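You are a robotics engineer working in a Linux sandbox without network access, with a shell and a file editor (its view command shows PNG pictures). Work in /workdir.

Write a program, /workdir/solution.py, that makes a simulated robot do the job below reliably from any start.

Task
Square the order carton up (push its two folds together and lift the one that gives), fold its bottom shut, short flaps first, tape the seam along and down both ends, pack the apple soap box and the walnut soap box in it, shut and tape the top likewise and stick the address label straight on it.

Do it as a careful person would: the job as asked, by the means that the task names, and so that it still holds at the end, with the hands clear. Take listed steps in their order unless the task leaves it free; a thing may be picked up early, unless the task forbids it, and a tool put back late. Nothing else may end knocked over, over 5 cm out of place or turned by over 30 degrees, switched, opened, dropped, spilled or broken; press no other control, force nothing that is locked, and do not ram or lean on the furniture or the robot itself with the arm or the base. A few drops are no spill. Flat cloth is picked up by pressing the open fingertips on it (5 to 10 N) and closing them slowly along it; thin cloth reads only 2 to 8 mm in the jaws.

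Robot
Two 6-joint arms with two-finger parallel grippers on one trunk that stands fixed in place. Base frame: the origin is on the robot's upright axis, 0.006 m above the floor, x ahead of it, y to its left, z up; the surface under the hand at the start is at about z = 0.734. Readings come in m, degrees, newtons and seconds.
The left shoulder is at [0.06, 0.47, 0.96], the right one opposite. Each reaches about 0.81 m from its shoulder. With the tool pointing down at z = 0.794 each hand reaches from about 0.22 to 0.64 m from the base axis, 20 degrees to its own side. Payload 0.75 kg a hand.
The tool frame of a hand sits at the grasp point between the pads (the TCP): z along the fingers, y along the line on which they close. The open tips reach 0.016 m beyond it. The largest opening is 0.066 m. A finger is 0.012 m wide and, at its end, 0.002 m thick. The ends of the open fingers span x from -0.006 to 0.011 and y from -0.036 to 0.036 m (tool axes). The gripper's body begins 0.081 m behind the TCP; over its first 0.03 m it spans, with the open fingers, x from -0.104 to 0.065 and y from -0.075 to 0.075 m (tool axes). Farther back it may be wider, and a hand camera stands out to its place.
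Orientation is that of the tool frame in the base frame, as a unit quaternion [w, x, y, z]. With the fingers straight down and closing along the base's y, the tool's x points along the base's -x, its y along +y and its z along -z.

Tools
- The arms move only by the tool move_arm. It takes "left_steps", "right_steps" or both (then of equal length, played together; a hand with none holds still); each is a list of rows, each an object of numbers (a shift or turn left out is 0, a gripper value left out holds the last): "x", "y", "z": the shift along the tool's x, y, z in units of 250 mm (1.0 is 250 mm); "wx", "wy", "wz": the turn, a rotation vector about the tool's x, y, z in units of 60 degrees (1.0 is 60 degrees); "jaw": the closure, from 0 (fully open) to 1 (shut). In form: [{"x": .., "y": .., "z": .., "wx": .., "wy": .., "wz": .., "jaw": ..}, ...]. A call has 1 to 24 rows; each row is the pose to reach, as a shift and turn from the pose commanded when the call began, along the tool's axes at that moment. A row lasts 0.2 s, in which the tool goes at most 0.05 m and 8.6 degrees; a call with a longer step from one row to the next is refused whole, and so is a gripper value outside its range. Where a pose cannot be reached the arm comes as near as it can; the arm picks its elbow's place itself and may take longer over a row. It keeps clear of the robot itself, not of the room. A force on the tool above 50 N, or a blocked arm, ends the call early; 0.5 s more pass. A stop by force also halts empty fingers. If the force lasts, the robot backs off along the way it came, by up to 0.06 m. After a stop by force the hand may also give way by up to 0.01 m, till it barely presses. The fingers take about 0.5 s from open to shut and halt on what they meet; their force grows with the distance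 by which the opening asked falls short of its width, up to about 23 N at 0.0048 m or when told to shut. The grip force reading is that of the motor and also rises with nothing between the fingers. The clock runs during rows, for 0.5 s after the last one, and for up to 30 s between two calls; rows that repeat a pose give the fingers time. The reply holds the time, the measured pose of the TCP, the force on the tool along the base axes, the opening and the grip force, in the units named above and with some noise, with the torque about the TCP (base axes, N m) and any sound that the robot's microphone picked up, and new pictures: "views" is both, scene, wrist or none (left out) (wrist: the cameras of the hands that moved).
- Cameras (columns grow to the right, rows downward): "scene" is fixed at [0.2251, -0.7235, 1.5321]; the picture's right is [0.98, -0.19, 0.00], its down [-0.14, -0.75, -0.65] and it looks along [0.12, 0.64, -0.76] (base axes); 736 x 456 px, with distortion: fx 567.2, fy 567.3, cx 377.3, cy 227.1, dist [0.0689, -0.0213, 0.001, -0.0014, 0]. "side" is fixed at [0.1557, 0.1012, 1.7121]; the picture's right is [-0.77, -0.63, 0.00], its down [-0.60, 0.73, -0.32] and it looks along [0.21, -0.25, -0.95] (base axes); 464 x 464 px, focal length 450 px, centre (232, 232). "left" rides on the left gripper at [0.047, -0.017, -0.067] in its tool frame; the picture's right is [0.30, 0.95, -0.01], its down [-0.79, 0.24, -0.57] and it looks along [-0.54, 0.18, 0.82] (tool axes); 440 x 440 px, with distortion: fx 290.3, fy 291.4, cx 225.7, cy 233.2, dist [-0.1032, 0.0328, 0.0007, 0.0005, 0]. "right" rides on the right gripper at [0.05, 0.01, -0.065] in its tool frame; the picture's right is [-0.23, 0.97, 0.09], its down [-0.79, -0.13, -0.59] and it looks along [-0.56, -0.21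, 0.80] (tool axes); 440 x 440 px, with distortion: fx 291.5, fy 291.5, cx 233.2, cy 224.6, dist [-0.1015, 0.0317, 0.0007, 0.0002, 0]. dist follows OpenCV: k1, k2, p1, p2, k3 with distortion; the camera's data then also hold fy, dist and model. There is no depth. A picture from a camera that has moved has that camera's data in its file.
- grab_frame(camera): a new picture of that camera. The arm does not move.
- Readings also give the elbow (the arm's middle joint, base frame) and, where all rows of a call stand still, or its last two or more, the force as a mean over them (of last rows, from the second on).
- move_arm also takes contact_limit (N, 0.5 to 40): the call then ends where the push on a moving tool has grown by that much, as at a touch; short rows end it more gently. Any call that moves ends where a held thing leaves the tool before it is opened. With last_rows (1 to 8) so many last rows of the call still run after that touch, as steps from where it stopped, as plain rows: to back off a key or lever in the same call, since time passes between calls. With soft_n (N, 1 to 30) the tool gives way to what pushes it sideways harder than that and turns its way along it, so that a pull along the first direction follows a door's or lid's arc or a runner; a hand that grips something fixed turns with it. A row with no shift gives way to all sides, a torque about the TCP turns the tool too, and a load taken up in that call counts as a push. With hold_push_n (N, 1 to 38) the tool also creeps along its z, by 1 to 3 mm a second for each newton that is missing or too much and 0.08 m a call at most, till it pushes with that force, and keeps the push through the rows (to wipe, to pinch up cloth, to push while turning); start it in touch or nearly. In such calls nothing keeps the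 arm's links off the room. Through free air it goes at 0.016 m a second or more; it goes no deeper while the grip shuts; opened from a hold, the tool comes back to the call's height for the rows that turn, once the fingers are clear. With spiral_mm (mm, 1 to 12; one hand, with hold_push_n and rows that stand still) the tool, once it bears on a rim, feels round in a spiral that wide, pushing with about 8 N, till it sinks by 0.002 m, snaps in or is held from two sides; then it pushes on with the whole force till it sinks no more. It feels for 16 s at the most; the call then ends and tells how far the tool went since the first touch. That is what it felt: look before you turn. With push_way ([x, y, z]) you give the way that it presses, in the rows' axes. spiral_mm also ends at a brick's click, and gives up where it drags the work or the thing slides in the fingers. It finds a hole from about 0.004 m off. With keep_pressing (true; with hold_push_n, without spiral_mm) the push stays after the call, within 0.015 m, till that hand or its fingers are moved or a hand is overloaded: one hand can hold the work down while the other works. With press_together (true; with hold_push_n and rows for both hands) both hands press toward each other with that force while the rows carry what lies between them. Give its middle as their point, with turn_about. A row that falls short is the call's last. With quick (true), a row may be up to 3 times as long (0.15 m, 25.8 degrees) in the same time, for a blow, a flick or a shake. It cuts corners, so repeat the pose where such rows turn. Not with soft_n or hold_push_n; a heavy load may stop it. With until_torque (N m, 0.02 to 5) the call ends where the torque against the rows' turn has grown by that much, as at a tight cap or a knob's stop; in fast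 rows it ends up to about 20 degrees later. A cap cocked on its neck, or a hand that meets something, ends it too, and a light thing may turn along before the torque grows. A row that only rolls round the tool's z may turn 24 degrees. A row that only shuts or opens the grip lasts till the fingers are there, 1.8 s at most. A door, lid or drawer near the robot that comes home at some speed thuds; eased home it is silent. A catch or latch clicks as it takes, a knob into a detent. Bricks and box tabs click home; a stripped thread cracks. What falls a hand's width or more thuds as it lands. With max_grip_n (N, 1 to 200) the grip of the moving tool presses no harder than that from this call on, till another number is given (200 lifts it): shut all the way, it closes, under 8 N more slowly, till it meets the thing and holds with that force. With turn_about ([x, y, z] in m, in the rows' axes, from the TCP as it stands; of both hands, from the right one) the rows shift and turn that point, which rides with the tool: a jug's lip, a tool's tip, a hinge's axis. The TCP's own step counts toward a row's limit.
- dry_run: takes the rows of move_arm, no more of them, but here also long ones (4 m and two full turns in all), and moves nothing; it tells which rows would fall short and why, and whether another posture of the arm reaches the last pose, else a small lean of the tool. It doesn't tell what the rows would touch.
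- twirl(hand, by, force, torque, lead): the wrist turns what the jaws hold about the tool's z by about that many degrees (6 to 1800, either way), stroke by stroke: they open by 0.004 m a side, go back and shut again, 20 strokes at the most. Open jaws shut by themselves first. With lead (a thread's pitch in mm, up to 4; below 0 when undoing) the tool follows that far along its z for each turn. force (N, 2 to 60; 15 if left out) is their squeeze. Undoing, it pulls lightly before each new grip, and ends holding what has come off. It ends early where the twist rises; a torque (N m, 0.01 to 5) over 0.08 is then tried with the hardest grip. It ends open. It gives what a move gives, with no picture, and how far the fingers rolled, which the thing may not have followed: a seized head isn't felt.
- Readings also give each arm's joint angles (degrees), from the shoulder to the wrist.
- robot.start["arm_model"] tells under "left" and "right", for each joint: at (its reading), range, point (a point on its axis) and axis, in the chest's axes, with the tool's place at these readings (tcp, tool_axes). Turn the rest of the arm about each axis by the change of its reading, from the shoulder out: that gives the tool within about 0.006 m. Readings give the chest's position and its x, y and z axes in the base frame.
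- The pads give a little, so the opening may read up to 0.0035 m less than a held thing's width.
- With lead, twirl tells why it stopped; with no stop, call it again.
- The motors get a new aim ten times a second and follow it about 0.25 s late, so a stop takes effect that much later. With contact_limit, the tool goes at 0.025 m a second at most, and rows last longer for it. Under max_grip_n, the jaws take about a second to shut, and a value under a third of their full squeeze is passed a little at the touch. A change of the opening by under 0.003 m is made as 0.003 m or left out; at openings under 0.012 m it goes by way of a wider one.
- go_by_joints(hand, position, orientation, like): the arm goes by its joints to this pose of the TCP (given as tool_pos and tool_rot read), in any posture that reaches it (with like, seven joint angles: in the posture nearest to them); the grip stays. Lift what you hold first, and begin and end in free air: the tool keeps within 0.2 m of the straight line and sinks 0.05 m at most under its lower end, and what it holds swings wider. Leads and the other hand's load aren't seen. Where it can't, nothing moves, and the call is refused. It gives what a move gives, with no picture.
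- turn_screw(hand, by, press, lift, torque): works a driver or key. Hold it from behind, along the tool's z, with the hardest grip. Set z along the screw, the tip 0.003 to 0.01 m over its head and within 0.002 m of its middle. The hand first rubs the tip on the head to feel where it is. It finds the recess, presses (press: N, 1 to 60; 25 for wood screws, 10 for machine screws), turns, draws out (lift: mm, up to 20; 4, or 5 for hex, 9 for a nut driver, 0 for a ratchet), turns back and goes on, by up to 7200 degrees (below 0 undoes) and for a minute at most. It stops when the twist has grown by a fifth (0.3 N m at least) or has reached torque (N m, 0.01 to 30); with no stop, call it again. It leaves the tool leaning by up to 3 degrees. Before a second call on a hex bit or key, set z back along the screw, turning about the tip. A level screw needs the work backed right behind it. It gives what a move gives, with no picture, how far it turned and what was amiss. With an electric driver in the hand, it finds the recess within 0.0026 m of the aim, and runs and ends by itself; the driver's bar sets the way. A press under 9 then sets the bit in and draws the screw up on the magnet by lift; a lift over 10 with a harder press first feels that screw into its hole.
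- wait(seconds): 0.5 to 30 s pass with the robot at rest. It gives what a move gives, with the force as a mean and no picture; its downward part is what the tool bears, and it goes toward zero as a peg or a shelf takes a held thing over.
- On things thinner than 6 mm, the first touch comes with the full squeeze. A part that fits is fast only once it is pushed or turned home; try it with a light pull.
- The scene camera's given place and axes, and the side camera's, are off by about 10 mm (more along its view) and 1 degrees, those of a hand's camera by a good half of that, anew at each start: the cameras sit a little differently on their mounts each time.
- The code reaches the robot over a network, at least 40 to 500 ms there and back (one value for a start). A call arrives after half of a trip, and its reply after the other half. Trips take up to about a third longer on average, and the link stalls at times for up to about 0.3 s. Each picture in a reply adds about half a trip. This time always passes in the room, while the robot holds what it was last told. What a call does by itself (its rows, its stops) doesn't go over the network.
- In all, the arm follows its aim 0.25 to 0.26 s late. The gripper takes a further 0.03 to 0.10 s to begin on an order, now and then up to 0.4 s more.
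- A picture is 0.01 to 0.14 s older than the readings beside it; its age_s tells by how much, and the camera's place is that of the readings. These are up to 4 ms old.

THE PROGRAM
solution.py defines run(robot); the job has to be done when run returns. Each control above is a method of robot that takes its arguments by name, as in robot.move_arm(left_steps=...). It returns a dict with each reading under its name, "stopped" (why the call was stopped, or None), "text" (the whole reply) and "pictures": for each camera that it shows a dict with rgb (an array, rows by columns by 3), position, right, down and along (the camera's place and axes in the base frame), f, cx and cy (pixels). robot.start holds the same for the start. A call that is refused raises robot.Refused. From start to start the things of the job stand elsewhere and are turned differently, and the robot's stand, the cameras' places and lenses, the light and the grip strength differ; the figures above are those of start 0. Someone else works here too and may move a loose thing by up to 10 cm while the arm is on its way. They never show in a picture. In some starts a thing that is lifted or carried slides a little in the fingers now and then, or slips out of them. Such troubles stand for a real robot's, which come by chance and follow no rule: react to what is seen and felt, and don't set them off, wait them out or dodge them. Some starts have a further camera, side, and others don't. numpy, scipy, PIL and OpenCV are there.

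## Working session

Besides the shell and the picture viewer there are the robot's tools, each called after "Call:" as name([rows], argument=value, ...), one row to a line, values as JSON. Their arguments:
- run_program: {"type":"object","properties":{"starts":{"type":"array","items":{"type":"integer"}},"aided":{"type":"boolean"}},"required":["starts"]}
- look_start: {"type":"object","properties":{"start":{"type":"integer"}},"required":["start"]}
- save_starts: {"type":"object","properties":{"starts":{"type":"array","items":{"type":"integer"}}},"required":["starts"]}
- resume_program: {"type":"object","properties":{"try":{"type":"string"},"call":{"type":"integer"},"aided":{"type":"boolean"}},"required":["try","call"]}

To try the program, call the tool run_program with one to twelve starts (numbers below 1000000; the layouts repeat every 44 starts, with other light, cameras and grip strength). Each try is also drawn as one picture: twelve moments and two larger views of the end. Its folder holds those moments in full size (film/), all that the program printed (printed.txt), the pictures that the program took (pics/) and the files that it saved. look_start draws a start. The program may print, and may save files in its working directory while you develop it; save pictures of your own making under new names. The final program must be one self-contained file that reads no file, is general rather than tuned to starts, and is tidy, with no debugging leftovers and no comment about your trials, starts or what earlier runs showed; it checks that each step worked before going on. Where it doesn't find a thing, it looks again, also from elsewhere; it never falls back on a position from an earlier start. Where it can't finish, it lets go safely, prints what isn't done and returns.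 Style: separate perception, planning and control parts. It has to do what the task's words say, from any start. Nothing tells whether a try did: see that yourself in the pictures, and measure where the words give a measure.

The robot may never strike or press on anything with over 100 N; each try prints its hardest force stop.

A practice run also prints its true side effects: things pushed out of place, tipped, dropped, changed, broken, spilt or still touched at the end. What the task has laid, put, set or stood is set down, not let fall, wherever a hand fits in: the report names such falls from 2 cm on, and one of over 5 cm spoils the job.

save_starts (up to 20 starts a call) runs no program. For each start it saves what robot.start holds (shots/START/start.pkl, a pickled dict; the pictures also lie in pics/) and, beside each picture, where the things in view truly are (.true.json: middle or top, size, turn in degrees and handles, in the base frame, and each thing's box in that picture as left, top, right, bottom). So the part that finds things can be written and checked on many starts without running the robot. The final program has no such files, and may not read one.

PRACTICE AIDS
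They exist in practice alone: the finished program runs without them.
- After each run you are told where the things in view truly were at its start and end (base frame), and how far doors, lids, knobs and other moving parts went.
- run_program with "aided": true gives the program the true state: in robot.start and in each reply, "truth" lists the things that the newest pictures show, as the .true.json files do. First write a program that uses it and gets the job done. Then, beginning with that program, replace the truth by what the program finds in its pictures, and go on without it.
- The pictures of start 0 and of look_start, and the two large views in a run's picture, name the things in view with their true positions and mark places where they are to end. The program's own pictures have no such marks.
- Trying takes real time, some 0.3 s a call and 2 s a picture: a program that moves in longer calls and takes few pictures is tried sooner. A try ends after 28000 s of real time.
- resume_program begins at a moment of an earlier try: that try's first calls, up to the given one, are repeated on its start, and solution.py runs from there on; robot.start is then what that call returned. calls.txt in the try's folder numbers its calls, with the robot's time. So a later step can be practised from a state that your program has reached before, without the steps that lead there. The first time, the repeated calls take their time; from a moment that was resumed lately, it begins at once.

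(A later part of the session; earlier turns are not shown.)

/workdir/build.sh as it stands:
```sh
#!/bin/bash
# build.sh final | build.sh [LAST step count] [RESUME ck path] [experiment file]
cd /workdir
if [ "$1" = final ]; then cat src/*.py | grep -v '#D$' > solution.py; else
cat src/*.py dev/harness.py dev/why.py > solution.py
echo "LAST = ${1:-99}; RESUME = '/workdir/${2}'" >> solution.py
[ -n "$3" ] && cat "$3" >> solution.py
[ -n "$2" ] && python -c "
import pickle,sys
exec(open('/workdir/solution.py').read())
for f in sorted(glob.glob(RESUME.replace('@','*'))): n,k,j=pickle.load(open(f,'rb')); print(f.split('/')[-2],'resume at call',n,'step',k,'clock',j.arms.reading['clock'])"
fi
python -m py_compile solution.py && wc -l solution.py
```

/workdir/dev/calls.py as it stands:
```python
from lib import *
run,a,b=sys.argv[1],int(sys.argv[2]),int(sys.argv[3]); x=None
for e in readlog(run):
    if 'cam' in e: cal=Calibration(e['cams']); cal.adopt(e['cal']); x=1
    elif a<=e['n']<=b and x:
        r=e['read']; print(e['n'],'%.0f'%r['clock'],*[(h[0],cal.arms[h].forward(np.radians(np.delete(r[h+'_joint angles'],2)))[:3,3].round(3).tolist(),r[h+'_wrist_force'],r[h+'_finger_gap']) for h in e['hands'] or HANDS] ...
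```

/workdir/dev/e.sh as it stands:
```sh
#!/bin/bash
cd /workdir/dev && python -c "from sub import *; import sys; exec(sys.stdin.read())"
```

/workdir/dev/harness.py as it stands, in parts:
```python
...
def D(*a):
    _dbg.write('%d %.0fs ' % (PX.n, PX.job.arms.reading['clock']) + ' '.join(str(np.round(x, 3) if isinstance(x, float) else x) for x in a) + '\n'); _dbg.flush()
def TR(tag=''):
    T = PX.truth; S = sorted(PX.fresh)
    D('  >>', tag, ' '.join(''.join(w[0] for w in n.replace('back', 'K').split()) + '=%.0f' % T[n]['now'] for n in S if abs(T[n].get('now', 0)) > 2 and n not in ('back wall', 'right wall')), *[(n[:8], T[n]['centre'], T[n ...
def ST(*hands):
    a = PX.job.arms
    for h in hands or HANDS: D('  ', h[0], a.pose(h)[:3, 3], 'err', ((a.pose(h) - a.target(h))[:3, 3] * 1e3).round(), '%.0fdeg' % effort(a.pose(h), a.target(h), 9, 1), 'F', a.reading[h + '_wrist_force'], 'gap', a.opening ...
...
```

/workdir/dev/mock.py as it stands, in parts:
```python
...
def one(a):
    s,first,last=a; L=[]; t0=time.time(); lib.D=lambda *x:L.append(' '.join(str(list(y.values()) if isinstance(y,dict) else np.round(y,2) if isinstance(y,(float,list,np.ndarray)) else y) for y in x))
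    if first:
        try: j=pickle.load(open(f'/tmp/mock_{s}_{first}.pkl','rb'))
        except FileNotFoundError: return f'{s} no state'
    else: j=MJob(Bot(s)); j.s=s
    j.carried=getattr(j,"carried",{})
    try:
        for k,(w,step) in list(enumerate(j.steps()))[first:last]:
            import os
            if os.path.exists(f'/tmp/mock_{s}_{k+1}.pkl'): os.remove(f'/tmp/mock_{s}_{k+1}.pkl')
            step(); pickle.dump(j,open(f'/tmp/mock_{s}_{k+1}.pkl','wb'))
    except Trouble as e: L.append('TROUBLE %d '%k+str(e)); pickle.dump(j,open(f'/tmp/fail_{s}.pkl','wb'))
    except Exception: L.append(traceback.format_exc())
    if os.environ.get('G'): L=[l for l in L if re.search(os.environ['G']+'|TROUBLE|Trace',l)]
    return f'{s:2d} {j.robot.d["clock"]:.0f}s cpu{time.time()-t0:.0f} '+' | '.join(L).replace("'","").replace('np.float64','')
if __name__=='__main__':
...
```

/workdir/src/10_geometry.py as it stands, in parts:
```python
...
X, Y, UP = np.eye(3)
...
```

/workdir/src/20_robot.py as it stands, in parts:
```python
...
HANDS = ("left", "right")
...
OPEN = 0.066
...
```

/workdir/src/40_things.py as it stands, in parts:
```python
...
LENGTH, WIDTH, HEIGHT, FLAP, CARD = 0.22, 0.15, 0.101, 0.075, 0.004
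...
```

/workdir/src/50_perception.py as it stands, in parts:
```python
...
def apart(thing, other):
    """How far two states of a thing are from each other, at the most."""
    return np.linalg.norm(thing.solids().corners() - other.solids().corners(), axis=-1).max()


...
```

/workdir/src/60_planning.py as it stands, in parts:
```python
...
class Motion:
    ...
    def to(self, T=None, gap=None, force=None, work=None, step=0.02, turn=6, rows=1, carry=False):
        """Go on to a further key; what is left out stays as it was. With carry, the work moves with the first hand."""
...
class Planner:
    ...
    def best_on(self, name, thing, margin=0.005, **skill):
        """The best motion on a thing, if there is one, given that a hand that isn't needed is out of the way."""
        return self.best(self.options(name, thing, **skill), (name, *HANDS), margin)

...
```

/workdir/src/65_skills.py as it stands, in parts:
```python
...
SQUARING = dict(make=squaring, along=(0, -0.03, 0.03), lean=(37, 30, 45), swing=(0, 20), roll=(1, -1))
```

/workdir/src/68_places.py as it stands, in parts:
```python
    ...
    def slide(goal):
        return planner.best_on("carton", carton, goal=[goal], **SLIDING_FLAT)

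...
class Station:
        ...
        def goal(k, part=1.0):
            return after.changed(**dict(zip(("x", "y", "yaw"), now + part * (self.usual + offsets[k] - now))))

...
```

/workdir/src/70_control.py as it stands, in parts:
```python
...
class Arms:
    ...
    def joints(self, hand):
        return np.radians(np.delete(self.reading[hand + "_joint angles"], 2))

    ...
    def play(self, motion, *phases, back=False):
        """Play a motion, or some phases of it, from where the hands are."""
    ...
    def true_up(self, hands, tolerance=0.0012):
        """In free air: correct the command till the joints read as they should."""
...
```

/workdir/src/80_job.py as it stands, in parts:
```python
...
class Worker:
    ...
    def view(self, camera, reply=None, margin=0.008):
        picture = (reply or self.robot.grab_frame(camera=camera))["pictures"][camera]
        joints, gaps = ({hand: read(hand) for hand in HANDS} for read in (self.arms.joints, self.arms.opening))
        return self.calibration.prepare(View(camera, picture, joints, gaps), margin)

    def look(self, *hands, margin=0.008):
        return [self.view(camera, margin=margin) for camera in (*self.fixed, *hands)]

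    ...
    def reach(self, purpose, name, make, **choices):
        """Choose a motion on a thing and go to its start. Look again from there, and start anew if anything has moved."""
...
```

```bash
cd /workdir && awk '$1>=110 && $1<=322' runs/104_start114/dbg.txt | grep -v "astray\|CK" | sed "s/'flap0.*} agr/ agr/; s/np.float64//g" | cut -c1-200
```

```text
110 214s move the carton {'styles': {'left': (16, 0, 1), 'right': (16, 0, -1)}, 'along': 0} 0.661
116 221s   see carton {'x': 0.418, 'y': -0.079, 'yaw': -79.8, 'table': 0.751} agr [(0.86, 187), (0.9, 166), (0.86, 33), (0.6, 44)] res 1.00 err [-3. -1.  2.] 0.2
125 236s    l [ 0.392 -0.017  0.79 ] err [9. 2. 2.] 1deg F [-5.8, 14.4, 1.0] gap 0.066
125 236s    r [ 0.448 -0.329  0.792] err [-1. -2. -0.] 1deg F [8.1, -7.1, -4.1] gap 0.066
127 238s    l [ 0.381 -0.02   0.786] err [ 6.  1. -2.] 1deg F [0.7, 5.4, -3.2] gap 0.066
127 238s    r [ 0.451 -0.329  0.793] err [ 4. -7.  2.] 1deg F [4.5, -8.4, -2.2] gap 0.066
132 242s   see carton {'x': 0.401, 'y': -0.103, 'yaw': -78.9, 'table': 0.751} agr [(0.8, 180), (0.9, 164), (0.82, 41), (0.72, 43)] res 1.00 err [-4. -1.  2.] 0.1
132 242s plan [(0.012314937048557798), (2.0808190726356433), (2.223565232700353)] [ 0.399 -0.083] -78.0
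136 258s move the carton {'styles': {'left': (16, 0, 1), 'right': (16, 0, -1)}, 'along': 0} 0.661
142 266s   see carton {'x': 0.402, 'y': -0.102, 'yaw': -78.6, 'table': 0.751} agr [(0.84, 179), (0.92, 164), (0.74, 42), (0.6, 42)] res 1.00 err [-3. -0.  2.] 0.4
151 279s    l [ 0.39  -0.015  0.786] err [ 7.  4. -2.] 1deg F [-7.6, 16.1, 1.1] gap 0.066
151 279s    r [ 0.447 -0.328  0.792] err [-2. -1. -0.] 1deg F [-1.1, -9.4, -1.7] gap 0.066
153 282s    l [ 0.386 -0.019  0.788] err [12.  6. -0.] 1deg F [-0.9, 10.2, 1.4] gap 0.066
153 282s    r [ 0.45  -0.33   0.793] err [ 0. -6.  1.] 1deg F [-2.9, -11.9, 1.5] gap 0.066
158 286s   see carton {'x': 0.4, 'y': -0.1, 'yaw': -79.0, 'table': 0.751} agr [(0.81, 181), (0.9, 165), (0.81, 41), (0.63, 42)] res 1.00 err [-5. -1.  2.] 0.0
158 286s plan [(0.010432804193144933), (2.0808190726356433), (2.223565232700353)] [ 0.399 -0.083] -78.0
162 302s move the carton {'styles': {'left': (16, 0, 1), 'right': (16, 0, -1)}, 'along': 0} 0.659
169 312s   see carton {'x': 0.402, 'y': -0.1, 'yaw': -78.7, 'table': 0.751} agr [(0.84, 178), (0.91, 163), (0.85, 33), (0.64, 44)] res 1.00 err [-3. -1.  2.] 0.3
178 326s    l [ 0.391 -0.014  0.788] err [ 8.  5. -0.] 1deg F [-7.5, 17.1, 0.3] gap 0.066
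178 326s    r [ 0.447 -0.327  0.791] err [-1.  0. -1.] 1deg F [-1.8, -9.0, -1.4] gap 0.066
180 328s    l [ 0.384 -0.02   0.787] err [10.  5. -1.] 1deg F [2.4, 3.0, -1.1] gap 0.066
180 328s    r [ 0.451 -0.33   0.793] err [ 2. -5.  1.] 1deg F [-2.7, -10.3, 0.4] gap 0.066
185 332s   see carton {'x': 0.402, 'y': -0.099, 'yaw': -79.2, 'table': 0.751} agr [(0.83, 180), (0.88, 164), (0.84, 41), (0.65, 43)] res 1.00 err [-4. -1.  2.] -0.2
185 332s plan [(0.011106158433807972), (2.0808190726356433), (2.223565232700353)] [ 0.399 -0.083] -78.0
189 348s move the carton {'styles': {'left': (16, 0, 1), 'right': (16, 0, -1)}, 'along': 0} 0.659
195 356s   see carton {'x': 0.403, 'y': -0.099, 'yaw': -78.7, 'table': 0.751} agr [(0.84, 179), (0.9, 163), (0.86, 34), (0.63, 44)] res 1.00 err [-3. -1.  2.] 0.3
202 368s    l [ 0.39  -0.018  0.79 ] err [7. 1. 2.] 1deg F [-8.2, 16.8, 1.9] gap 0.066
202 368s    r [ 0.451 -0.329  0.794] err [ 2. -2.  2.] 1deg F [2.5, -7.1, -3.4] gap 0.066
204 370s    l [ 0.382 -0.02   0.786] err [ 6.  2. -2.] 1deg F [6.0, -0.5, -4.4] gap 0.066
204 370s    r [ 0.45  -0.329  0.794] err [ 3. -7.  2.] 1deg F [-2.6, -10.8, 1.7] gap 0.066
209 374s   see carton {'x': 0.399, 'y': -0.099, 'yaw': -78.2, 'table': 0.751} agr [(0.83, 176), (0.9, 166), (0.82, 41), (0.65, 42)] res 1.00 err [-5. -1.  2.] -0.2
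209 374s plan [(2.0934498515097144), (2.233439241832845)] [ 0.398 -0.082] -78.239
213 388s ===== 2 square the carton up
213 388s square the carton up {'raised': 0.0, 'along': 0, 'lean': 37, 'swing': 0, 'roll': 1} 2.576
219 396s   see carton {'x': 0.401, 'y': -0.1, 'yaw': -77.9, 'table': 0.751} agr [(0.84, 187), (0.9, 200), (0.41, 25), (0.66, 44)] res 1.00 err [-3. -2.  2.] 0.1
227 413s -- wider -0.013
227 413s    l [0.376 0.024 0.764] err [ 2. -1.  1.] 0deg F [-5.8, 10.3, 10.2] gap 0.0
227 413s    r [ 0.437 -0.276  0.88 ] err [-4. 13.  4.] 2deg F [0.8, 1.2, -4.8] gap 0.066
229 413s   >>   ('order ca', [0.403, -0.093, 0.751], -78.0, 0)
234 416s   see carton {'x': 0.398, 'y': -0.094, 'yaw': -78.3, 'table': 0.751, 'corner': 2.2,  agr [(0.83, 177), (0.89, 223), (0.58, 26), (0.8, 74)] res 1.00 err [-5. -1.  2.] -0.3
234 416s square the carton up {'raised': (-0.002), 'along': 0, 'lean': 37, 'swing': 0, 'roll': 1} 2.042
240 422s   see carton {'x': 0.398, 'y': -0.094, 'yaw': -78.0, 'table': 0.751, 'corner': 2.2,  agr [(0.82, 181), (0.88, 201), (0.48, 27), (0.61, 44)] res 1.00 err [-5. -1.  2.] -0.0
250 440s -- wider -0.013
250 440s    l [0.374 0.029 0.765] err [ 2. -0.  1.] 0deg F [-3.7, 5.2, 5.5] gap 0.0
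250 440s    r [ 0.435 -0.271  0.878] err [-4. 13.  3.] 2deg F [1.0, 1.5, -4.0] gap 0.066
252 440s   >>   ('order ca', [0.402, -0.087, 0.751], -78.0, 0)
257 444s   see carton {'x': 0.399, 'y': -0.087, 'yaw': -78.3, 'table': 0.751, 'corner': 1.8,  agr [(0.87, 177), (0.86, 231), (0.52, 27), (0.64, 74)] res 1.00 err [-3.  0.  2.] -0.3
257 444s square the carton up {'raised': (-0.004), 'along': 0, 'lean': 37, 'swing': 0, 'roll': 1} 2.139
263 449s   see carton {'x': 0.397, 'y': -0.087, 'yaw': -78.6, 'table': 0.751, 'corner': 1.8,  agr [(0.8, 178), (0.85, 208), (0.52, 28), (0.62, 43)] res 1.00 err [-5. -0.  2.] -0.6
272 467s -- wider 0.021
272 467s    l [0.373 0.037 0.764] err [1. 1. 0.] 1deg F [-4.9, 11.3, 10.0] gap 0.0
272 467s    r [ 0.445 -0.297  0.874] err [ 10. -19.   1.] 2deg F [2.0, -10.8, -1.6] gap 0.066
274 467s   >>  lw=4 ('order ca', [0.402, -0.075, 0.776], -78.0, 13)
281 480s   see carton {'x': 0.392, 'y': -0.067, 'yaw': -78.4, 'table': 0.751, 'corner': 10.1,  agr [(0.4, 201), (0.54, 188), (0.13, 25), (0.42, 68)] res 0.89 err [ -2. -11. -30.] -0.4
281 480s   see carton {'x': 0.394, 'y': -0.07, 'yaw': -78.2, 'table': 0.751, 'corner': 12.2,  agr [(0.34, 204), (0.47, 182), (0.08, 26), (0.36, 69)] res 0.89 err [  0. -14. -30.] -0.2
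291 507s   see carton {'x': 0.392, 'y': -0.058, 'yaw': -78.7, 'table': 0.751, 'corner': 2.2,  agr [(0.75, 150), (0.84, 166), (0.91, 255)] res 1.00 err [-3. -1.  2.] 0.3
291 507s square the carton up {'raised': (-0.002), 'along': 0, 'lean': 37, 'swing': 0, 'roll': 1} 2.642
297 521s   see carton {'x': 0.391, 'y': -0.058, 'yaw': -78.5, 'table': 0.751, 'corner': 2.2,  agr [(0.82, 176), (0.9, 199), (0.47, 28), (0.63, 43)] res 1.00 err [-4. -1.  2.] 0.5
307 540s -- wider 0.0
307 540s    l [0.365 0.066 0.765] err [-0. -0.  1.] 1deg F [-2.0, 6.4, 7.5] gap 0.0
307 540s    r [ 0.431 -0.248  0.876] err [1. 0. 2.] 1deg F [1.0, -4.9, -3.4] gap 0.066
309 540s   >>  lw=40 ('order ca', [0.395, -0.05, 0.751], -78.0, 0)
313 561s -- over
313 561s    l [0.349 0.134 0.921] err [-3. -1. -2.] 1deg F [5.6, -4.3, -2.9] gap 0.0
313 561s    r [ 0.398 -0.059  0.881] err [ 8. -5.  7.] 0deg F [-3.5, -6.7, 16.5] gap 0.065
315 561s   >>  lw=135 ('order ca', [0.406, -0.081, 0.751], -80.0, 0)
320 566s   see carton {'x': 0.397, 'y': -0.096, 'yaw': -80.3, 'table': 0.751, 'corner': 88.3,  agr [(0.69, 253), (0.62, 196), (0.58, 32), (0.51, 49)] res 0.86 err [-4. -1.  2.] -1.3
320 566s   >>  lw=89 ('order ca', [0.401, -0.095, 0.751], -79.0, 0)
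320 566s ===== 3 stand it bottom up
320 566s turn the carton {'styles': {'left': (180, 9, 9), 'right': (0, -9, -9)}, 'height': 0.15, 'turn': 90, 'higher': 0} 1.288
```

```bash
cd /workdir/dev && python calls.py 104_start117 140 148 | cut -c1-200; awk '$1>=171 && $1<=215' ../runs/104_start117/dbg.txt | grep -v "astray\|CK" | sed "s/'flap0.*} agr/ agr/; s/np.float64//g" | cut -c1-200
```

```text
140 262 ('l', [0.417, 0.003, 0.763], [1.4, -1.3, 1.2], 0.0) ('r', [0.437, -0.364, 0.782], [-0.6, -0.3, -4.4], 0.0659) 
141 262 ('l', [0.416, 0.006, 0.762], [0.2, -1.0, 1.1], 0.0) ('r', [0.435, -0.364, 0.781], [5.5, 0.8, -3.4], 0.0659) 
142 268 ('l', [0.416, 0.007, 0.759], [-2.8, 13.7, 16.7], 0.0) ('r', [0.436, -0.337, 0.819], [0.8, -12.6, -3.2], 0.0659) 
143 272 ('l', [0.417, 0.006, 0.759], [-2.0, 5.9, 9.3], 0.0) ('r', [0.432, -0.312, 0.872], [0.4, -4.6, -3.8], 0.0659) 
146 277 ('l', [0.418, -0.025, 0.758], [7.0, -5.8, -8.0], 0.0) ('r', [0.429, -0.247, 0.916], [-5.0, -7.3, 20.0], 0.0656) 
147 279 ('l', [0.403, 0.019, 0.762], [-5.0, 4.8, 2.7], 0.0) ('r', [0.421, -0.241, 0.901], [0.5, 0.0, 0.6], 0.0659) stopped in row 8 (left hand): the force on the tool passed i
171 316s   see carton {'x': 0.422, 'y': -0.11, 'yaw': -86.2, 'table': 0.745, 'corner': 33.8,  agr [(0.57, 115), (0.63, 235), (0.85, 215)] res 1.00 err [-4.  2.  1.] -0.2
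173 316s   see walnut {'x': 0.32, 'y': 0.393, 'yaw': -42.2, 'table': 0.745} agr [(0.75, 94), (0.77, 78)] res 0.76 err [-6.  0.  1.] -0.2
175 316s   see gun {'x': 0.585, 'y': -0.517, 'yaw': -22.2, 'table': 0.745} agr [(0.74, 171), (0.74, 180)] res 0.94
177 316s   see apple {'x': 0.401, 'y': 0.311, 'yaw': -17.4, 'table': 0.745} agr [(0.7, 96), (0.88, 68)] res 0.85 err [-6.  0.  1.] -0.4
179 316s   see feeder {'x': 0.555, 'y': 0.13, 'yaw': -84.7, 'table': 0.745} agr [(0.69, 171), (0.82, 133)] res 1.00 err [-6.  0.  2.] 0.3
179 316s square the carton up {'raised': -0.005, 'along': -0.03, 'lean': 30, 'swing': 0, 'roll': 1} 4.201
185 342s   see carton {'x': 0.422, 'y': -0.11, 'yaw': -86.0, 'table': 0.745, 'corner': 33.8,  agr [(0.67, 88), (0.87, 195), (0.77, 11), (0.65, 68)] res 1.00 err [-4.  2.  1.] 0.0
194 356s -- wider -0.007
194 356s    l [0.382 0.012 0.76 ] err [-1. -0.  1.] 0deg F [-4.7, 8.3, 6.7] gap 0.0
194 356s    r [ 0.405 -0.298  0.869] err [-1.  8.  2.] 1deg F [0.7, 0.2, -4.6] gap 0.066
196 356s   >>  lw=44 ('order ca', [0.427, -0.106, 0.746], -87.0, 0)
200 377s -- over
200 377s    l [0.378 0.062 0.916] err [-2. -1. -1.] 0deg F [5.4, -5.8, -3.3] gap 0.0
200 377s    r [ 0.401 -0.127  0.876] err [8. 2. 8.] 2deg F [-1.1, -2.0, 15.2] gap 0.066
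202 377s   >>  lw=135 ('order ca', [0.436, -0.141, 0.746], -87.0, 0)
207 381s   see carton {'x': 0.426, 'y': -0.171, 'yaw': -86.0, 'table': 0.745, 'corner': 93.0,  agr [(0.6, 213), (0.83, 187), (0.58, 31), (0.51, 55)] res 0.73 err [-4.  1.  1.] 0.0
207 381s   >>  lw=92 ('order ca', [0.43, -0.172, 0.746], -86.0, 0)
207 381s ===== 3 stand it bottom up
207 381s turn the carton {'styles': {'left': (180, 9, 9), 'right': (0, -9, -9)}, 'height': 0.21, 'turn': 90, 'higher': 0} 1.324
214 401s   see carton {'x': 0.426, 'y': -0.172, 'yaw': -86.1, 'table': 0.745, 'corner': 92.8,  agr [(0.67, 106), (0.81, 193), (0.49, 31), (0.82, 24)] res 0.56 err [-4. -0.  1.] -0.1
```

```bash
cd /workdir && for f in runs/09[4-9]_*/dbg.txt runs/10[04]_*/dbg.txt; do echo -n "$(echo $f | cut -d/ -f2 | sed s/_start/:/) "; grep -e "-- wider" $f | awk '{printf "%s ", $5}'; echo -n "; "; done; echo
cat > /tmp/exp.py <<'EOF'
def experiment(job):
    self=job
    motion = self.reach("square the carton up", "carton", raised=[0.0], **SQUARING)
    self.arms.play(motion, 0); self.arms.true_up(HANDS, 0.0008); self.arms.play(motion, 1)
    for key in [k for k in motion.keys if k.phase==2][:10]:
        m=copy.copy(motion); m.keys=[key]; self.arms.play(m); ST(); self.look("left"); TR(); D('   joints', np.degrees(self.arms.joints('left')-self.arms.goal['left']).round(1), key.force.round(1).tolist())
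EOF
./build.sh 0 runs/104_start117/ck_2.pkl /tmp/exp.py
```

```text
094:44 -0.0 ; 094:46 0.001 ; 094:50 -0.001 ; 094:51 0.0 ; 094:53 0.0 -0.004 ; 094:76 -0.002 ; 095:51 ; 096:53 ; 097:50 ; 099:101 0.003 ; 099:102 0.003 ; 099:103 -0.007 0.003 ; 099:104 -0.0 ; 099:105 ; 099:89 -0.001 ; 099:92 -0.001 ; 099:99 0.001 ; 100:104 0.001 ; 100:105 0.001 ; 100:107 0.001 ; 100:108 ; 100:109 0.008 ; 100:110 -0.001 ; 100:89 -0.011 ; 100:99 -0.007 0.001 ; 104:108 0.001 ; 104:111 0.001 ; 104:112 0.002 ; 104:113 -0.001 ; 104:114 -0.013 -0.013 0.021 0.0 ; 104:115 0.002 ; 104:117 0.001 -0.007 ; 104:118 -0.0 ; 
104_start117 resume at call 126 step 2 clock 242.4
2871 solution.py
```

Call:
resume_program(try="104_start117", call=126, aided=true)

```text
start 117: the program ran to its end; ended at 290 s after 57 calls; force stops 0; side effects: none; picture: runs/105_start117/film.png
truly, at the start (base frame, m): apple soap box middle [0.396, 0.217, 0.759], turned -17.0 degrees; order carton inside top [0.464, -0.153, 0.822], turned -120.0 degrees; walnut soap box middle [0.392, 0.091, 0.759], turned 3.0 degrees; address label middle [0.536, 0.128, 0.819], turned -85.0 degrees; order carton front bottom flap middle [0.426, -0.131, 0.746], turned to 0.0 degrees (shut 90.0, open 0.0); order carton left bottom flap middle [0.447, -0.103, 0.752], turned to 0.0 degrees (shut 90.0, open 0.0); order carton back bottom flap middle [0.35, -0.261, 0.755], turned to 0.0 degrees (shut 90.0, open 0.0); order carton right bottom flap middle [0.336, -0.293, 0.748], turned to -0.0 degrees (shut 90.0, open 0.0); label feeder middle [0.561, 0.13, 0.781], turned -85.0 degrees; order carton left wall middle [0.52, -0.145, 0.752], turned to 2.0 degrees (shut 90.0, open 0.0); order carton back wall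 middle [0.427, -0.305, 0.755], turned to 178.0 degrees (shut 90.0, open 0.0); order carton right wall middle [0.409, -0.336, 0.748], turned to 2.0 degrees (shut 90.0, open 0.0); order carton left top flap middle [0.593, -0.188, 0.752], turned to 0.0 degrees (shut 90.0, open 0.0); order carton front top flap middle [0.579, -0.22, 0.746], turned to 0.0 degrees (shut 90.0, open 0.0); order carton back top flap middle [0.504, -0.35, 0.755], turned to 0.0 degrees (shut 90.0, open 0.0); order carton right top flap middle [0.483, -0.378, 0.748], turned to -0.0 degrees (shut 90.0, open 0.0)
truly, at the end (base frame, m): order carton middle [0.427, -0.112, 0.746], turned -88.0 degrees; apple soap box middle [0.407, 0.311, 0.759], turned -17.0 degrees; order carton inside top [0.383, -0.114, 0.822], turned -88.0 degrees; walnut soap box middle [0.326, 0.393, 0.759], turned -42.0 degrees; address label middle [0.536, 0.128, 0.819], turned -85.0 degrees; order carton back wall middle [0.431, -0.229, 0.844], turned to 141.1 degrees (shut 90.0, open 0.0); order carton left wall middle [0.426, -0.059, 0.796], turned to 38.9 degrees (shut 90.0, open 0.0); order carton back bottom flap middle [0.342, -0.231, 0.844], turned to 0.0 degrees (shut 90.0, open 0.0); order carton back top flap middle [0.52, -0.226, 0.844], turned to 0.0 degrees (shut 90.0, open 0.0); order carton right wall middle [0.432, -0.282, 0.793], turned to 38.9 degrees (shut 90.0, open 0.0); order carton left bottom flap middle [0.341, -0.062, 0.796], turned to 0.0 degrees (shut 90.0, open 0.0); order carton left top flap middle [0.51, -0.057, 0.796], turned to -0.0 degrees (shut 90.0, open 0.0); order carton right bottom flap middle [0.348, -0.284, 0.793], turned to 0.4 degrees (shut 90.0, open 0.0); order carton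 right top flap middle [0.517, -0.279, 0.793], turned to 0.2 degrees (shut 90.0, open 0.0); label feeder middle [0.561, 0.13, 0.781], turned -85.0 degrees; order carton front bottom flap middle [0.338, -0.115, 0.746], turned to 0.0 degrees (shut 90.0, open 0.0)
truly, parts that move: order carton front bottom flap turns from 90 (shut) to 0 (open) degrees: 0 at the start, 0 to 0 on the way, 0 at the end; order carton left bottom flap turns from 90 (shut) to 0 (open) degrees: 0 at the start, 0 to 0 on the way, 0 at the end; order carton back bottom flap turns from 90 (shut) to 0 (open) degrees: 0 at the start, 0 to 0 on the way, 0 at the end; order carton right bottom flap turns from 90 (shut) to 0 (open) degrees: -0 at the start, -0 to 0.4 on the way, 0.4 at the end; order carton left wall turns from 90 (shut) to 0 (open) degrees: 2 at the start, 2 to 93.2 on the way, 38.9 at the end; order carton back wall turns from 90 (shut) to 0 (open) degrees: 178 at the start, 86.8 to 178 on the way, 141.1 at the end; order carton right wall turns from 90 (shut) to 0 (open) degrees: 2 at the start, 2 to 93.2 on the way, 38.9 at the end; order carton left top flap turns from 90 (shut) to 0 (open) degrees: 0 at the start, 0 to 0 on the way, -0 at the end
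clock 289 calls 183 cpu 3 MB 178
```

```bash
cd /workdir && cut -c1-150 runs/105_start117/dbg.txt | tail -44
```

```text
126 242s square the carton up {'raised': 0.0, 'along': 0, 'lean': 30, 'swing': 0, 'roll': -1} 2.548
133 253s   see carton {'x': 0.423, 'y': -0.121, 'yaw': -87.0, 'table': 0.745} agr [(0.75, 97), (0.87, 192), (0.79, 18), (0.89, 43)] res 1.00 err [-5. 
144 272s    l [ 0.421 -0.001  0.76 ] err [ 4. -0.  1.] 1deg F [0.4, 3.2, 1.3] gap 0.0
144 272s    r [ 0.434 -0.301  0.892] err [2. 2. 3.] 1deg F [1.0, -3.1, -3.5] gap 0.064
147 272s   >>  lw=52 ('order ca', [0.431, -0.123, 0.747], -88.0, 1)
147 272s    joints [-0.1  0.2 -0.7  0.   0.   0.3] [[0.2, -3.7, 0.0], [-0.2, 3.7, 0.0]]
148 275s    l [ 0.42  -0.015  0.76 ] err [ 3. -0.  2.] 0deg F [-2.2, 4.6, 2.0] gap 0.0
148 275s    r [ 0.432 -0.287  0.91 ] err [0. 3. 2.] 1deg F [0.1, -2.0, -3.5] gap 0.058
151 275s   >>  lw=66 ('order ca', [0.43, -0.137, 0.747], -88.0, 1)
151 275s    joints [-0.1  0.  -0.5  0.1 -0.3  0.1] [[0.2, -3.0, 0.0], [-0.2, 3.0, -0.5]]
152 277s    l [ 0.417 -0.027  0.757] err [-0.  0. -1.] 0deg F [-4.5, 7.7, 2.1] gap 0.0
152 277s    r [ 0.431 -0.268  0.922] err [1. 4. 3.] 1deg F [0.0, -1.9, -1.9] gap 0.055
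155 277s   >>  lw=79 ('order ca', [0.429, -0.151, 0.747], -87.0, 0)
155 277s    joints [ 0.1  0.  -0.   0.1 -0.1  0.3] [[0.2, -3.0, 0.0], [-0.2, 3.0, -0.5]]
156 278s    l [ 0.418 -0.036  0.757] err [-0. -0. -0.] 0deg F [-5.0, 8.9, 3.2] gap 0.0
156 278s    r [ 0.429 -0.24   0.926] err [-0.  5.  3.] 1deg F [-5.8, -4.3, 0.6] gap 0.055
159 278s   >>  lw=93 ('order ca', [0.429, -0.16, 0.748], -87.0, 0)
159 278s    joints [ 0.1  0.  -0.1 -0.2 -0.1  0.7] [[0.2, -3.0, 0.0], [-0.2, 3.0, -0.5]]
160 281s    l [ 0.418 -0.037  0.757] err [-1. -2.  0.] 0deg F [-4.8, 5.8, 2.1] gap 0.0
160 281s    r [ 0.429 -0.237  0.919] err [0. 4. 3.] 1deg F [-4.5, -3.5, 11.1] gap 0.055
163 281s   >>  lw=92 ('order ca', [0.429, -0.16, 0.747], -87.0, 1)
163 281s    joints [ 0.1  0.1 -0.2  0.4 -0.1 -0.3] [[0.1, -1.2, 0.0], [-0.1, 1.2, -9.0]]
164 282s    l [ 0.418 -0.037  0.757] err [-0. -1.  0.] 0deg F [-3.4, 5.1, 2.2] gap 0.0
164 282s    r [ 0.43  -0.249  0.919] err [ 1. -1.  3.] 1deg F [4.4, 0.7, 17.2] gap 0.066
167 282s   >>  lw=86 ('order ca', [0.429, -0.16, 0.746], -87.0, 0)
167 282s    joints [ 0.1  0.1 -0.2  0.4 -0.1 -0.1] [[0.1, -2.0, 0.0], [-0.1, 2.0, -15.0]]
168 284s    l [ 0.422 -0.02   0.767] err [ 5.  4. -2.] 0deg F [4.3, -3.4, -4.7] gap 0.0
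168 284s    r [ 0.431 -0.248  0.918] err [ 2. -2.  0.] 1deg F [-4.8, -5.8, 16.9] gap 0.065
171 284s   >>  lw=78 ('order ca', [0.429, -0.143, 0.746], -88.0, 0)
171 284s    joints [-0.6  0.1  0.1  0.2  0.1 -0.4] [[0.0, -0.0, 0.0], [-0.1, 2.0, -15.0]]
172 286s    l [ 0.422 -0.005  0.799] err [6. 2. 0.] 1deg F [6.0, -5.1, -4.9] gap 0.0
172 286s    r [ 0.426 -0.245  0.906] err [ -3.   2. -11.] 2deg F [0.5, 0.0, 2.0] gap 0.066
175 286s   >>  lw=39 ('order ca', [0.427, -0.112, 0.746], -88.0, 0)
175 286s    joints [-0.5  0.1 -0.3 -0.1  0.1  0.2] [[0.0, 0.0, 0.0], [-0.1, 2.0, -15.0]]
176 288s    l [0.419 0.007 0.829] err [ 3. -0.  1.] 0deg F [5.2, -5.9, -4.0] gap 0.0
176 288s    r [ 0.424 -0.241  0.906] err [ -5.   5. -12.] 2deg F [-1.8, -0.4, 0.2] gap 0.066
179 288s   >>  lw=39 ('order ca', [0.427, -0.112, 0.746], -88.0, 0)
179 288s    joints [-0.2  0.1 -0.4  0.1  0.1 -0.2] [[0.0, 0.0, 0.0], [-0.1, 2.0, -15.0]]
180 289s    l [0.415 0.024 0.857] err [ 0.  0. -0.] 0deg F [6.5, -6.0, -3.1] gap 0.0
180 289s    r [ 0.424 -0.241  0.906] err [ -5.   5. -12.] 2deg F [-1.9, -1.8, 0.4] gap 0.066
183 289s   >>  lw=39 ('order ca', [0.427, -0.112, 0.746], -88.0, 0)
183 289s    joints [ 0.  -0.   0.  -0.3  0.2  0.1] [[0.0, 0.0, 0.0], [-0.1, 2.0, -15.0]]
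```

```bash
cd /workdir && dev/e.sh <<'EOF'
sub(65,"fold + CARD * UP - 0.052 * u,","fold + CARD * UP - (0.025 + gap / 2) * u,")
sub(65,'''    for away, step in ((0.012 * (UP - u), 0.004), (0.16 * UP - 0.09 * u, 0.03)):
        motion.to(**key(upright, away=away, on_top=(0, OPEN)), step=step)
    for corner in np.linspace(upright, 138, 6):
''','''    for corner, away, step in ((96, 0.012 * (UP - u), 0.004), (99, 0.16 * UP - 0.09 * u, 0.03)):
        motion.to(**key(corner, away=away, on_top=(0, OPEN)), step=step)
    for corner in np.linspace(108, 135, 4):
''')
sub(65,"key(80 + 55 * part,","key(78 + 54 * part,")
sub(68,'''        if all(motions) and goal is not carton:
            good.append(goal)
            motions.insert(0, slide(goal))
        if all(motions):
            plans[motions[-2].cost + motions[-1].cost + 1.6 * (goal is not carton) + afterward''','''        if all(motions) and apart(goal, carton) > as_good_as_there:
            good.append(goal)
            motions.insert(0, slide(goal))
        if all(motions):
            plans[motions[-2].cost + motions[-1].cost + 1.6 * (goal in good) + afterward''')
sub(68,'''    plans, good = {}, []
''','''    plans, good, as_good_as_there = {}, [], 0.011 * bool(planner.best_on("carton", carton, **SQUARING))
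''')
EOF
cat > /tmp/exp.py <<'EOF'
def experiment(job):
    self=job
    motion = self.reach("square the carton up", "carton", raised=[0.0], **SQUARING)
    self.arms.play(motion, 0); self.arms.true_up(HANDS, 0.0008); self.arms.play(motion, 1)
    for i,key in enumerate([k for k in motion.keys if k.phase>=2]):
        m=copy.copy(motion); m.keys=[key]; self.arms.play(m)
        if i>2: ST('right'); self.view("scene"); TR()
EOF
./build.sh 0 runs/104_start117/ck_2.pkl /tmp/exp.py
```

```text
104_start117 resume at call 126 step 2 clock 242.4
2872 solution.py
```

Call:
resume_program(try="104_start117", call=126, aided=true)

```text
start 117: the program ran to its end; ended at 304 s after 60 calls; force stops 0; side effects: none; picture: runs/106_start117/film.png
truly, at the start (base frame, m): apple soap box middle [0.396, 0.217, 0.759], turned -17.0 degrees; order carton inside top [0.464, -0.153, 0.822], turned -120.0 degrees; walnut soap box middle [0.392, 0.091, 0.759], turned 3.0 degrees; address label middle [0.536, 0.128, 0.819], turned -85.0 degrees; order carton front bottom flap middle [0.426, -0.131, 0.746], turned to 0.0 degrees (shut 90.0, open 0.0); order carton left bottom flap middle [0.447, -0.103, 0.752], turned to 0.0 degrees (shut 90.0, open 0.0); order carton back bottom flap middle [0.35, -0.261, 0.755], turned to 0.0 degrees (shut 90.0, open 0.0); order carton right bottom flap middle [0.336, -0.293, 0.748], turned to -0.0 degrees (shut 90.0, open 0.0); label feeder middle [0.561, 0.13, 0.781], turned -85.0 degrees; order carton left wall middle [0.52, -0.145, 0.752], turned to 2.0 degrees (shut 90.0, open 0.0); order carton back wall middle [0.427, -0.305, 0.755], turned to 178.0 degrees (shut 90.0, open 0.0); order carton right wall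 middle [0.409, -0.336, 0.748], turned to 2.0 degrees (shut 90.0, open 0.0); order carton left top flap middle [0.593, -0.188, 0.752], turned to 0.0 degrees (shut 90.0, open 0.0); order carton front top flap middle [0.579, -0.22, 0.746], turned to 0.0 degrees (shut 90.0, open 0.0); order carton back top flap middle [0.504, -0.35, 0.755], turned to 0.0 degrees (shut 90.0, open 0.0); order carton right top flap middle [0.483, -0.378, 0.748], turned to -0.0 degrees (shut 90.0, open 0.0)
truly, at the end (base frame, m): order carton middle [0.431, -0.219, 0.746], turned -88.0 degrees; apple soap box middle [0.407, 0.311, 0.759], turned -17.0 degrees; order carton inside top [0.386, -0.221, 0.822], turned -88.0 degrees; walnut soap box middle [0.326, 0.393, 0.759], turned -42.0 degrees; address label middle [0.536, 0.128, 0.819], turned -85.0 degrees; order carton back wall middle [0.431, -0.233, 0.899], turned to 95.3 degrees (shut 90.0, open 0.0); order carton back top flap middle [0.52, -0.23, 0.899], turned to 0.0 degrees (shut 90.0, open 0.0); order carton back bottom flap middle [0.343, -0.236, 0.899], turned to 0.0 degrees (shut 90.0, open 0.0); order carton right wall middle [0.435, -0.338, 0.822], turned to 84.7 degrees (shut 90.0, open 0.0); order carton right top flap middle [0.52, -0.335, 0.822], turned to 0.2 degrees (shut 90.0, open 0.0); order carton right bottom flap middle [0.35, -0.34, 0.822], turned to 0.4 degrees (shut 90.0, open 0.0); order carton left wall middle [0.427, -0.114, 0.822], turned to 84.7 degrees (shut 90.0, open 0.0); label feeder middle [0.561, 0.13, 0.781], turned -85.0 degrees; order carton left bottom flap middle [0.342, -0.117, 0.822], turned to 0.0 degrees (shut 90.0, open 0.0); order carton left top flap middle [0.512, -0.111, 0.822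], turned to -0.0 degrees (shut 90.0, open 0.0); order carton front top flap middle [0.52, -0.216, 0.746], turned to 0.4 degrees (shut 90.0, open 0.0)
truly, parts that move: order carton front bottom flap turns from 90 (shut) to 0 (open) degrees: 0 at the start, 0 to 0 on the way, 0 at the end; order carton left bottom flap turns from 90 (shut) to 0 (open) degrees: 0 at the start, 0 to 0 on the way, 0 at the end; order carton back bottom flap turns from 90 (shut) to 0 (open) degrees: 0 at the start, 0 to 0 on the way, 0 at the end; order carton right bottom flap turns from 90 (shut) to 0 (open) degrees: -0 at the start, -0 to 0.4 on the way, 0.4 at the end; order carton left wall turns from 90 (shut) to 0 (open) degrees: 2 at the start, 2 to 135 on the way, 84.7 at the end; order carton back wall turns from 90 (shut) to 0 (open) degrees: 178 at the start, 45 to 178 on the way, 95.3 at the end; order carton right wall turns from 90 (shut) to 0 (open) degrees: 2 at the start, 2 to 135 on the way, 84.7 at the end; order carton left top flap turns from 90 (shut) to 0 (open) degrees: 0 at the start, 0 to 0 on the way, -0 at the end
clock 303 calls 186 cpu 2 MB 174
```

```bash
cd /workdir && head -1 runs/106_start117/dbg.txt; tail -n +3 runs/106_start117/dbg.txt | cut -c9-100 | paste - - | sed "s/'order ca',//"
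```

```text
126 242s square the carton up {'raised': 0.0, 'along': 0, 'lean': 30, 'swing': 0, 'roll': -1} 2.276
    r [ 0.425 -0.241  0.925] err [-4.  5.  2.] 1deg F [-4.6, -4.1, 0.7] gap 0.055	   >>  lw=94 ( [0.428, -0.16, 0.747], -88.0, 1)
    r [ 0.427 -0.237  0.919] err [-2.  4.  3.] 1deg F [-4.4, -2.7, 13.3] gap 0.055	   >>  lw=92 ( [0.428, -0.161, 0.746], -88.0, 0)
    r [ 0.427 -0.239  0.919] err [-1.  3.  4.] 0deg F [-0.2, -1.0, 23.4] gap 0.066	   >>  lw=90 ( [0.429, -0.161, 0.746], -88.0, 0)
    r [ 0.427 -0.222  0.92 ] err [-2.  6.  3.] 2deg F [-3.3, -1.3, 17.5] gap 0.066	   >>  lw=96 ( [0.429, -0.161, 0.746], -88.0, 0)
    r [ 0.426 -0.22   0.919] err [-2.  7.  3.] 2deg F [-2.8, -1.3, 17.8] gap 0.066	   >>  lw=97 ( [0.429, -0.161, 0.746], -88.0, 0)
    r [ 0.426 -0.219  0.919] err [-2.  6.  2.] 2deg F [-2.4, -0.9, 17.6] gap 0.066	   >>  lw=97 ( [0.429, -0.161, 0.746], -88.0, 0)
    r [ 0.427 -0.217  0.919] err [-1.  7.  3.] 2deg F [-3.3, -2.5, 17.6] gap 0.066	   >>  lw=98 ( [0.428, -0.161, 0.746], -88.0, 0)
    r [ 0.426 -0.216  0.919] err [-2.  6.  3.] 2deg F [-3.0, -2.6, 17.1] gap 0.066	   >>  lw=98 ( [0.428, -0.161, 0.746], -88.0, 0)
    r [ 0.426 -0.214  0.919] err [-2.  6.  3.] 2deg F [-3.1, -0.9, 16.4] gap 0.066	   >>  lw=99 ( [0.428, -0.161, 0.746], -88.0, 0)
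    r [ 0.422 -0.199  0.902] err [-4. -2. -9.] 2deg F [-5.4, -4.9, 1.4] gap 0.066	   >>  lw=120 ( [0.426, -0.2, 0.746], -88.0, 0)
    r [ 0.421 -0.179  0.893] err [-4. -4. -8.] 2deg F [-5.6, -3.8, 1.9] gap 0.066	   >>  lw=126 ( [0.426, -0.192, 0.746], -88.0, 0)
    r [ 0.421 -0.159  0.881] err [-4. -4. -8.] 2deg F [-4.6, -5.3, 1.4] gap 0.066	   >>  lw=133 ( [0.427, -0.187, 0.746], -88.0, 0)
    r [ 0.426 -0.141  0.877] err [ 3. -4.  3.] 0deg F [-4.2, -4.6, 11.8] gap 0.065	   >>  lw=135 ( [0.432, -0.174, 0.746], -88.0, 0)
    r [ 0.422 -0.168  0.891] err [-2. -2. -6.] 1deg F [7.2, 5.5, -1.8] gap 0.066	   >>  lw=127 ( [0.428, -0.184, 0.746], -87.0, 0)
    r [ 0.425 -0.192  0.904] err [-2. -1. -4.] 1deg F [5.2, 4.3, -0.3] gap 0.066	   >>  lw=117 ( [0.429, -0.186, 0.746], -87.0, 0)
    r [ 0.425 -0.219  0.911] err [-3. -1. -5.] 1deg F [7.1, 4.7, 0.7] gap 0.066	   >>  lw=110 ( [0.429, -0.196, 0.746], -87.0, 0)
    r [ 0.426 -0.245  0.915] err [-3.  1. -3.] 1deg F [6.3, 4.3, 1.8] gap 0.066	   >>  lw=104 ( [0.429, -0.207, 0.746], -88.0, 0)
    r [ 0.428 -0.265  0.917] err [-2.  2.  2.] 1deg F [7.0, 2.9, 4.6] gap 0.065	   >>  lw=101 ( [0.431, -0.219, 0.746], -88.0, 0)
    r [ 0.43  -0.267  0.941] err [-1.  0. -4.] 1deg F [1.2, 0.9, -3.1] gap 0.066	   >>  lw=86 ( [0.431, -0.219, 0.746], -88.0, 0)
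    r [ 0.429 -0.267  0.974] err [-2. -0. -1.] 0deg F [0.7, 1.0, -4.4] gap 0.066	   >>  lw=85 ( [0.431, -0.219, 0.746], -88.0, 0)
```

```bash
cd /workdir/dev && G="TROUBLE|FAIL" timeout 575 python mock.py 0 4 2>&1 | cut -c1-200 | tr '\n' ';'; cd ..; ./build.sh
```

```text
 0 238s cpu70 ; 1 115s cpu13 ; 2 126s cpu24 ; 3 127s cpu21 ; 4 147s cpu27 ; 5 141s cpu15 ; 6 191s cpu36 ; 7 144s cpu25 ; 8 135s cpu20 ; 9 144s cpu20 ;10 166s cpu25 ;11 123s cpu13 ;12 152s cpu19 ;13 128s cpu15 ;14 168s cpu21 ;15 144s cpu11 ;16 134s cpu13 ;17 129s cpu14 ;18 170s cpu26 ;19 167s cpu21 ;20 169s cpu21 ;21 130s cpu15 ;22 123s cpu13 ;23 139s cpu13 ;24 132s cpu15 ;25 142s cpu23 ;26 132s cpu14 ;27 138s cpu13 ;28 113s cpu12 ;29 158s cpu18 ;30 181s cpu24 ;31 150s cpu12 ;32 156s cpu17 ;33 116s cpu13 ;34 135s cpu12 ;35 150s cpu21 ;36 162s cpu20 ;37 130s cpu14 ;38 108s cpu12 ;39 133s cpu13 ;2865 solution.py
```

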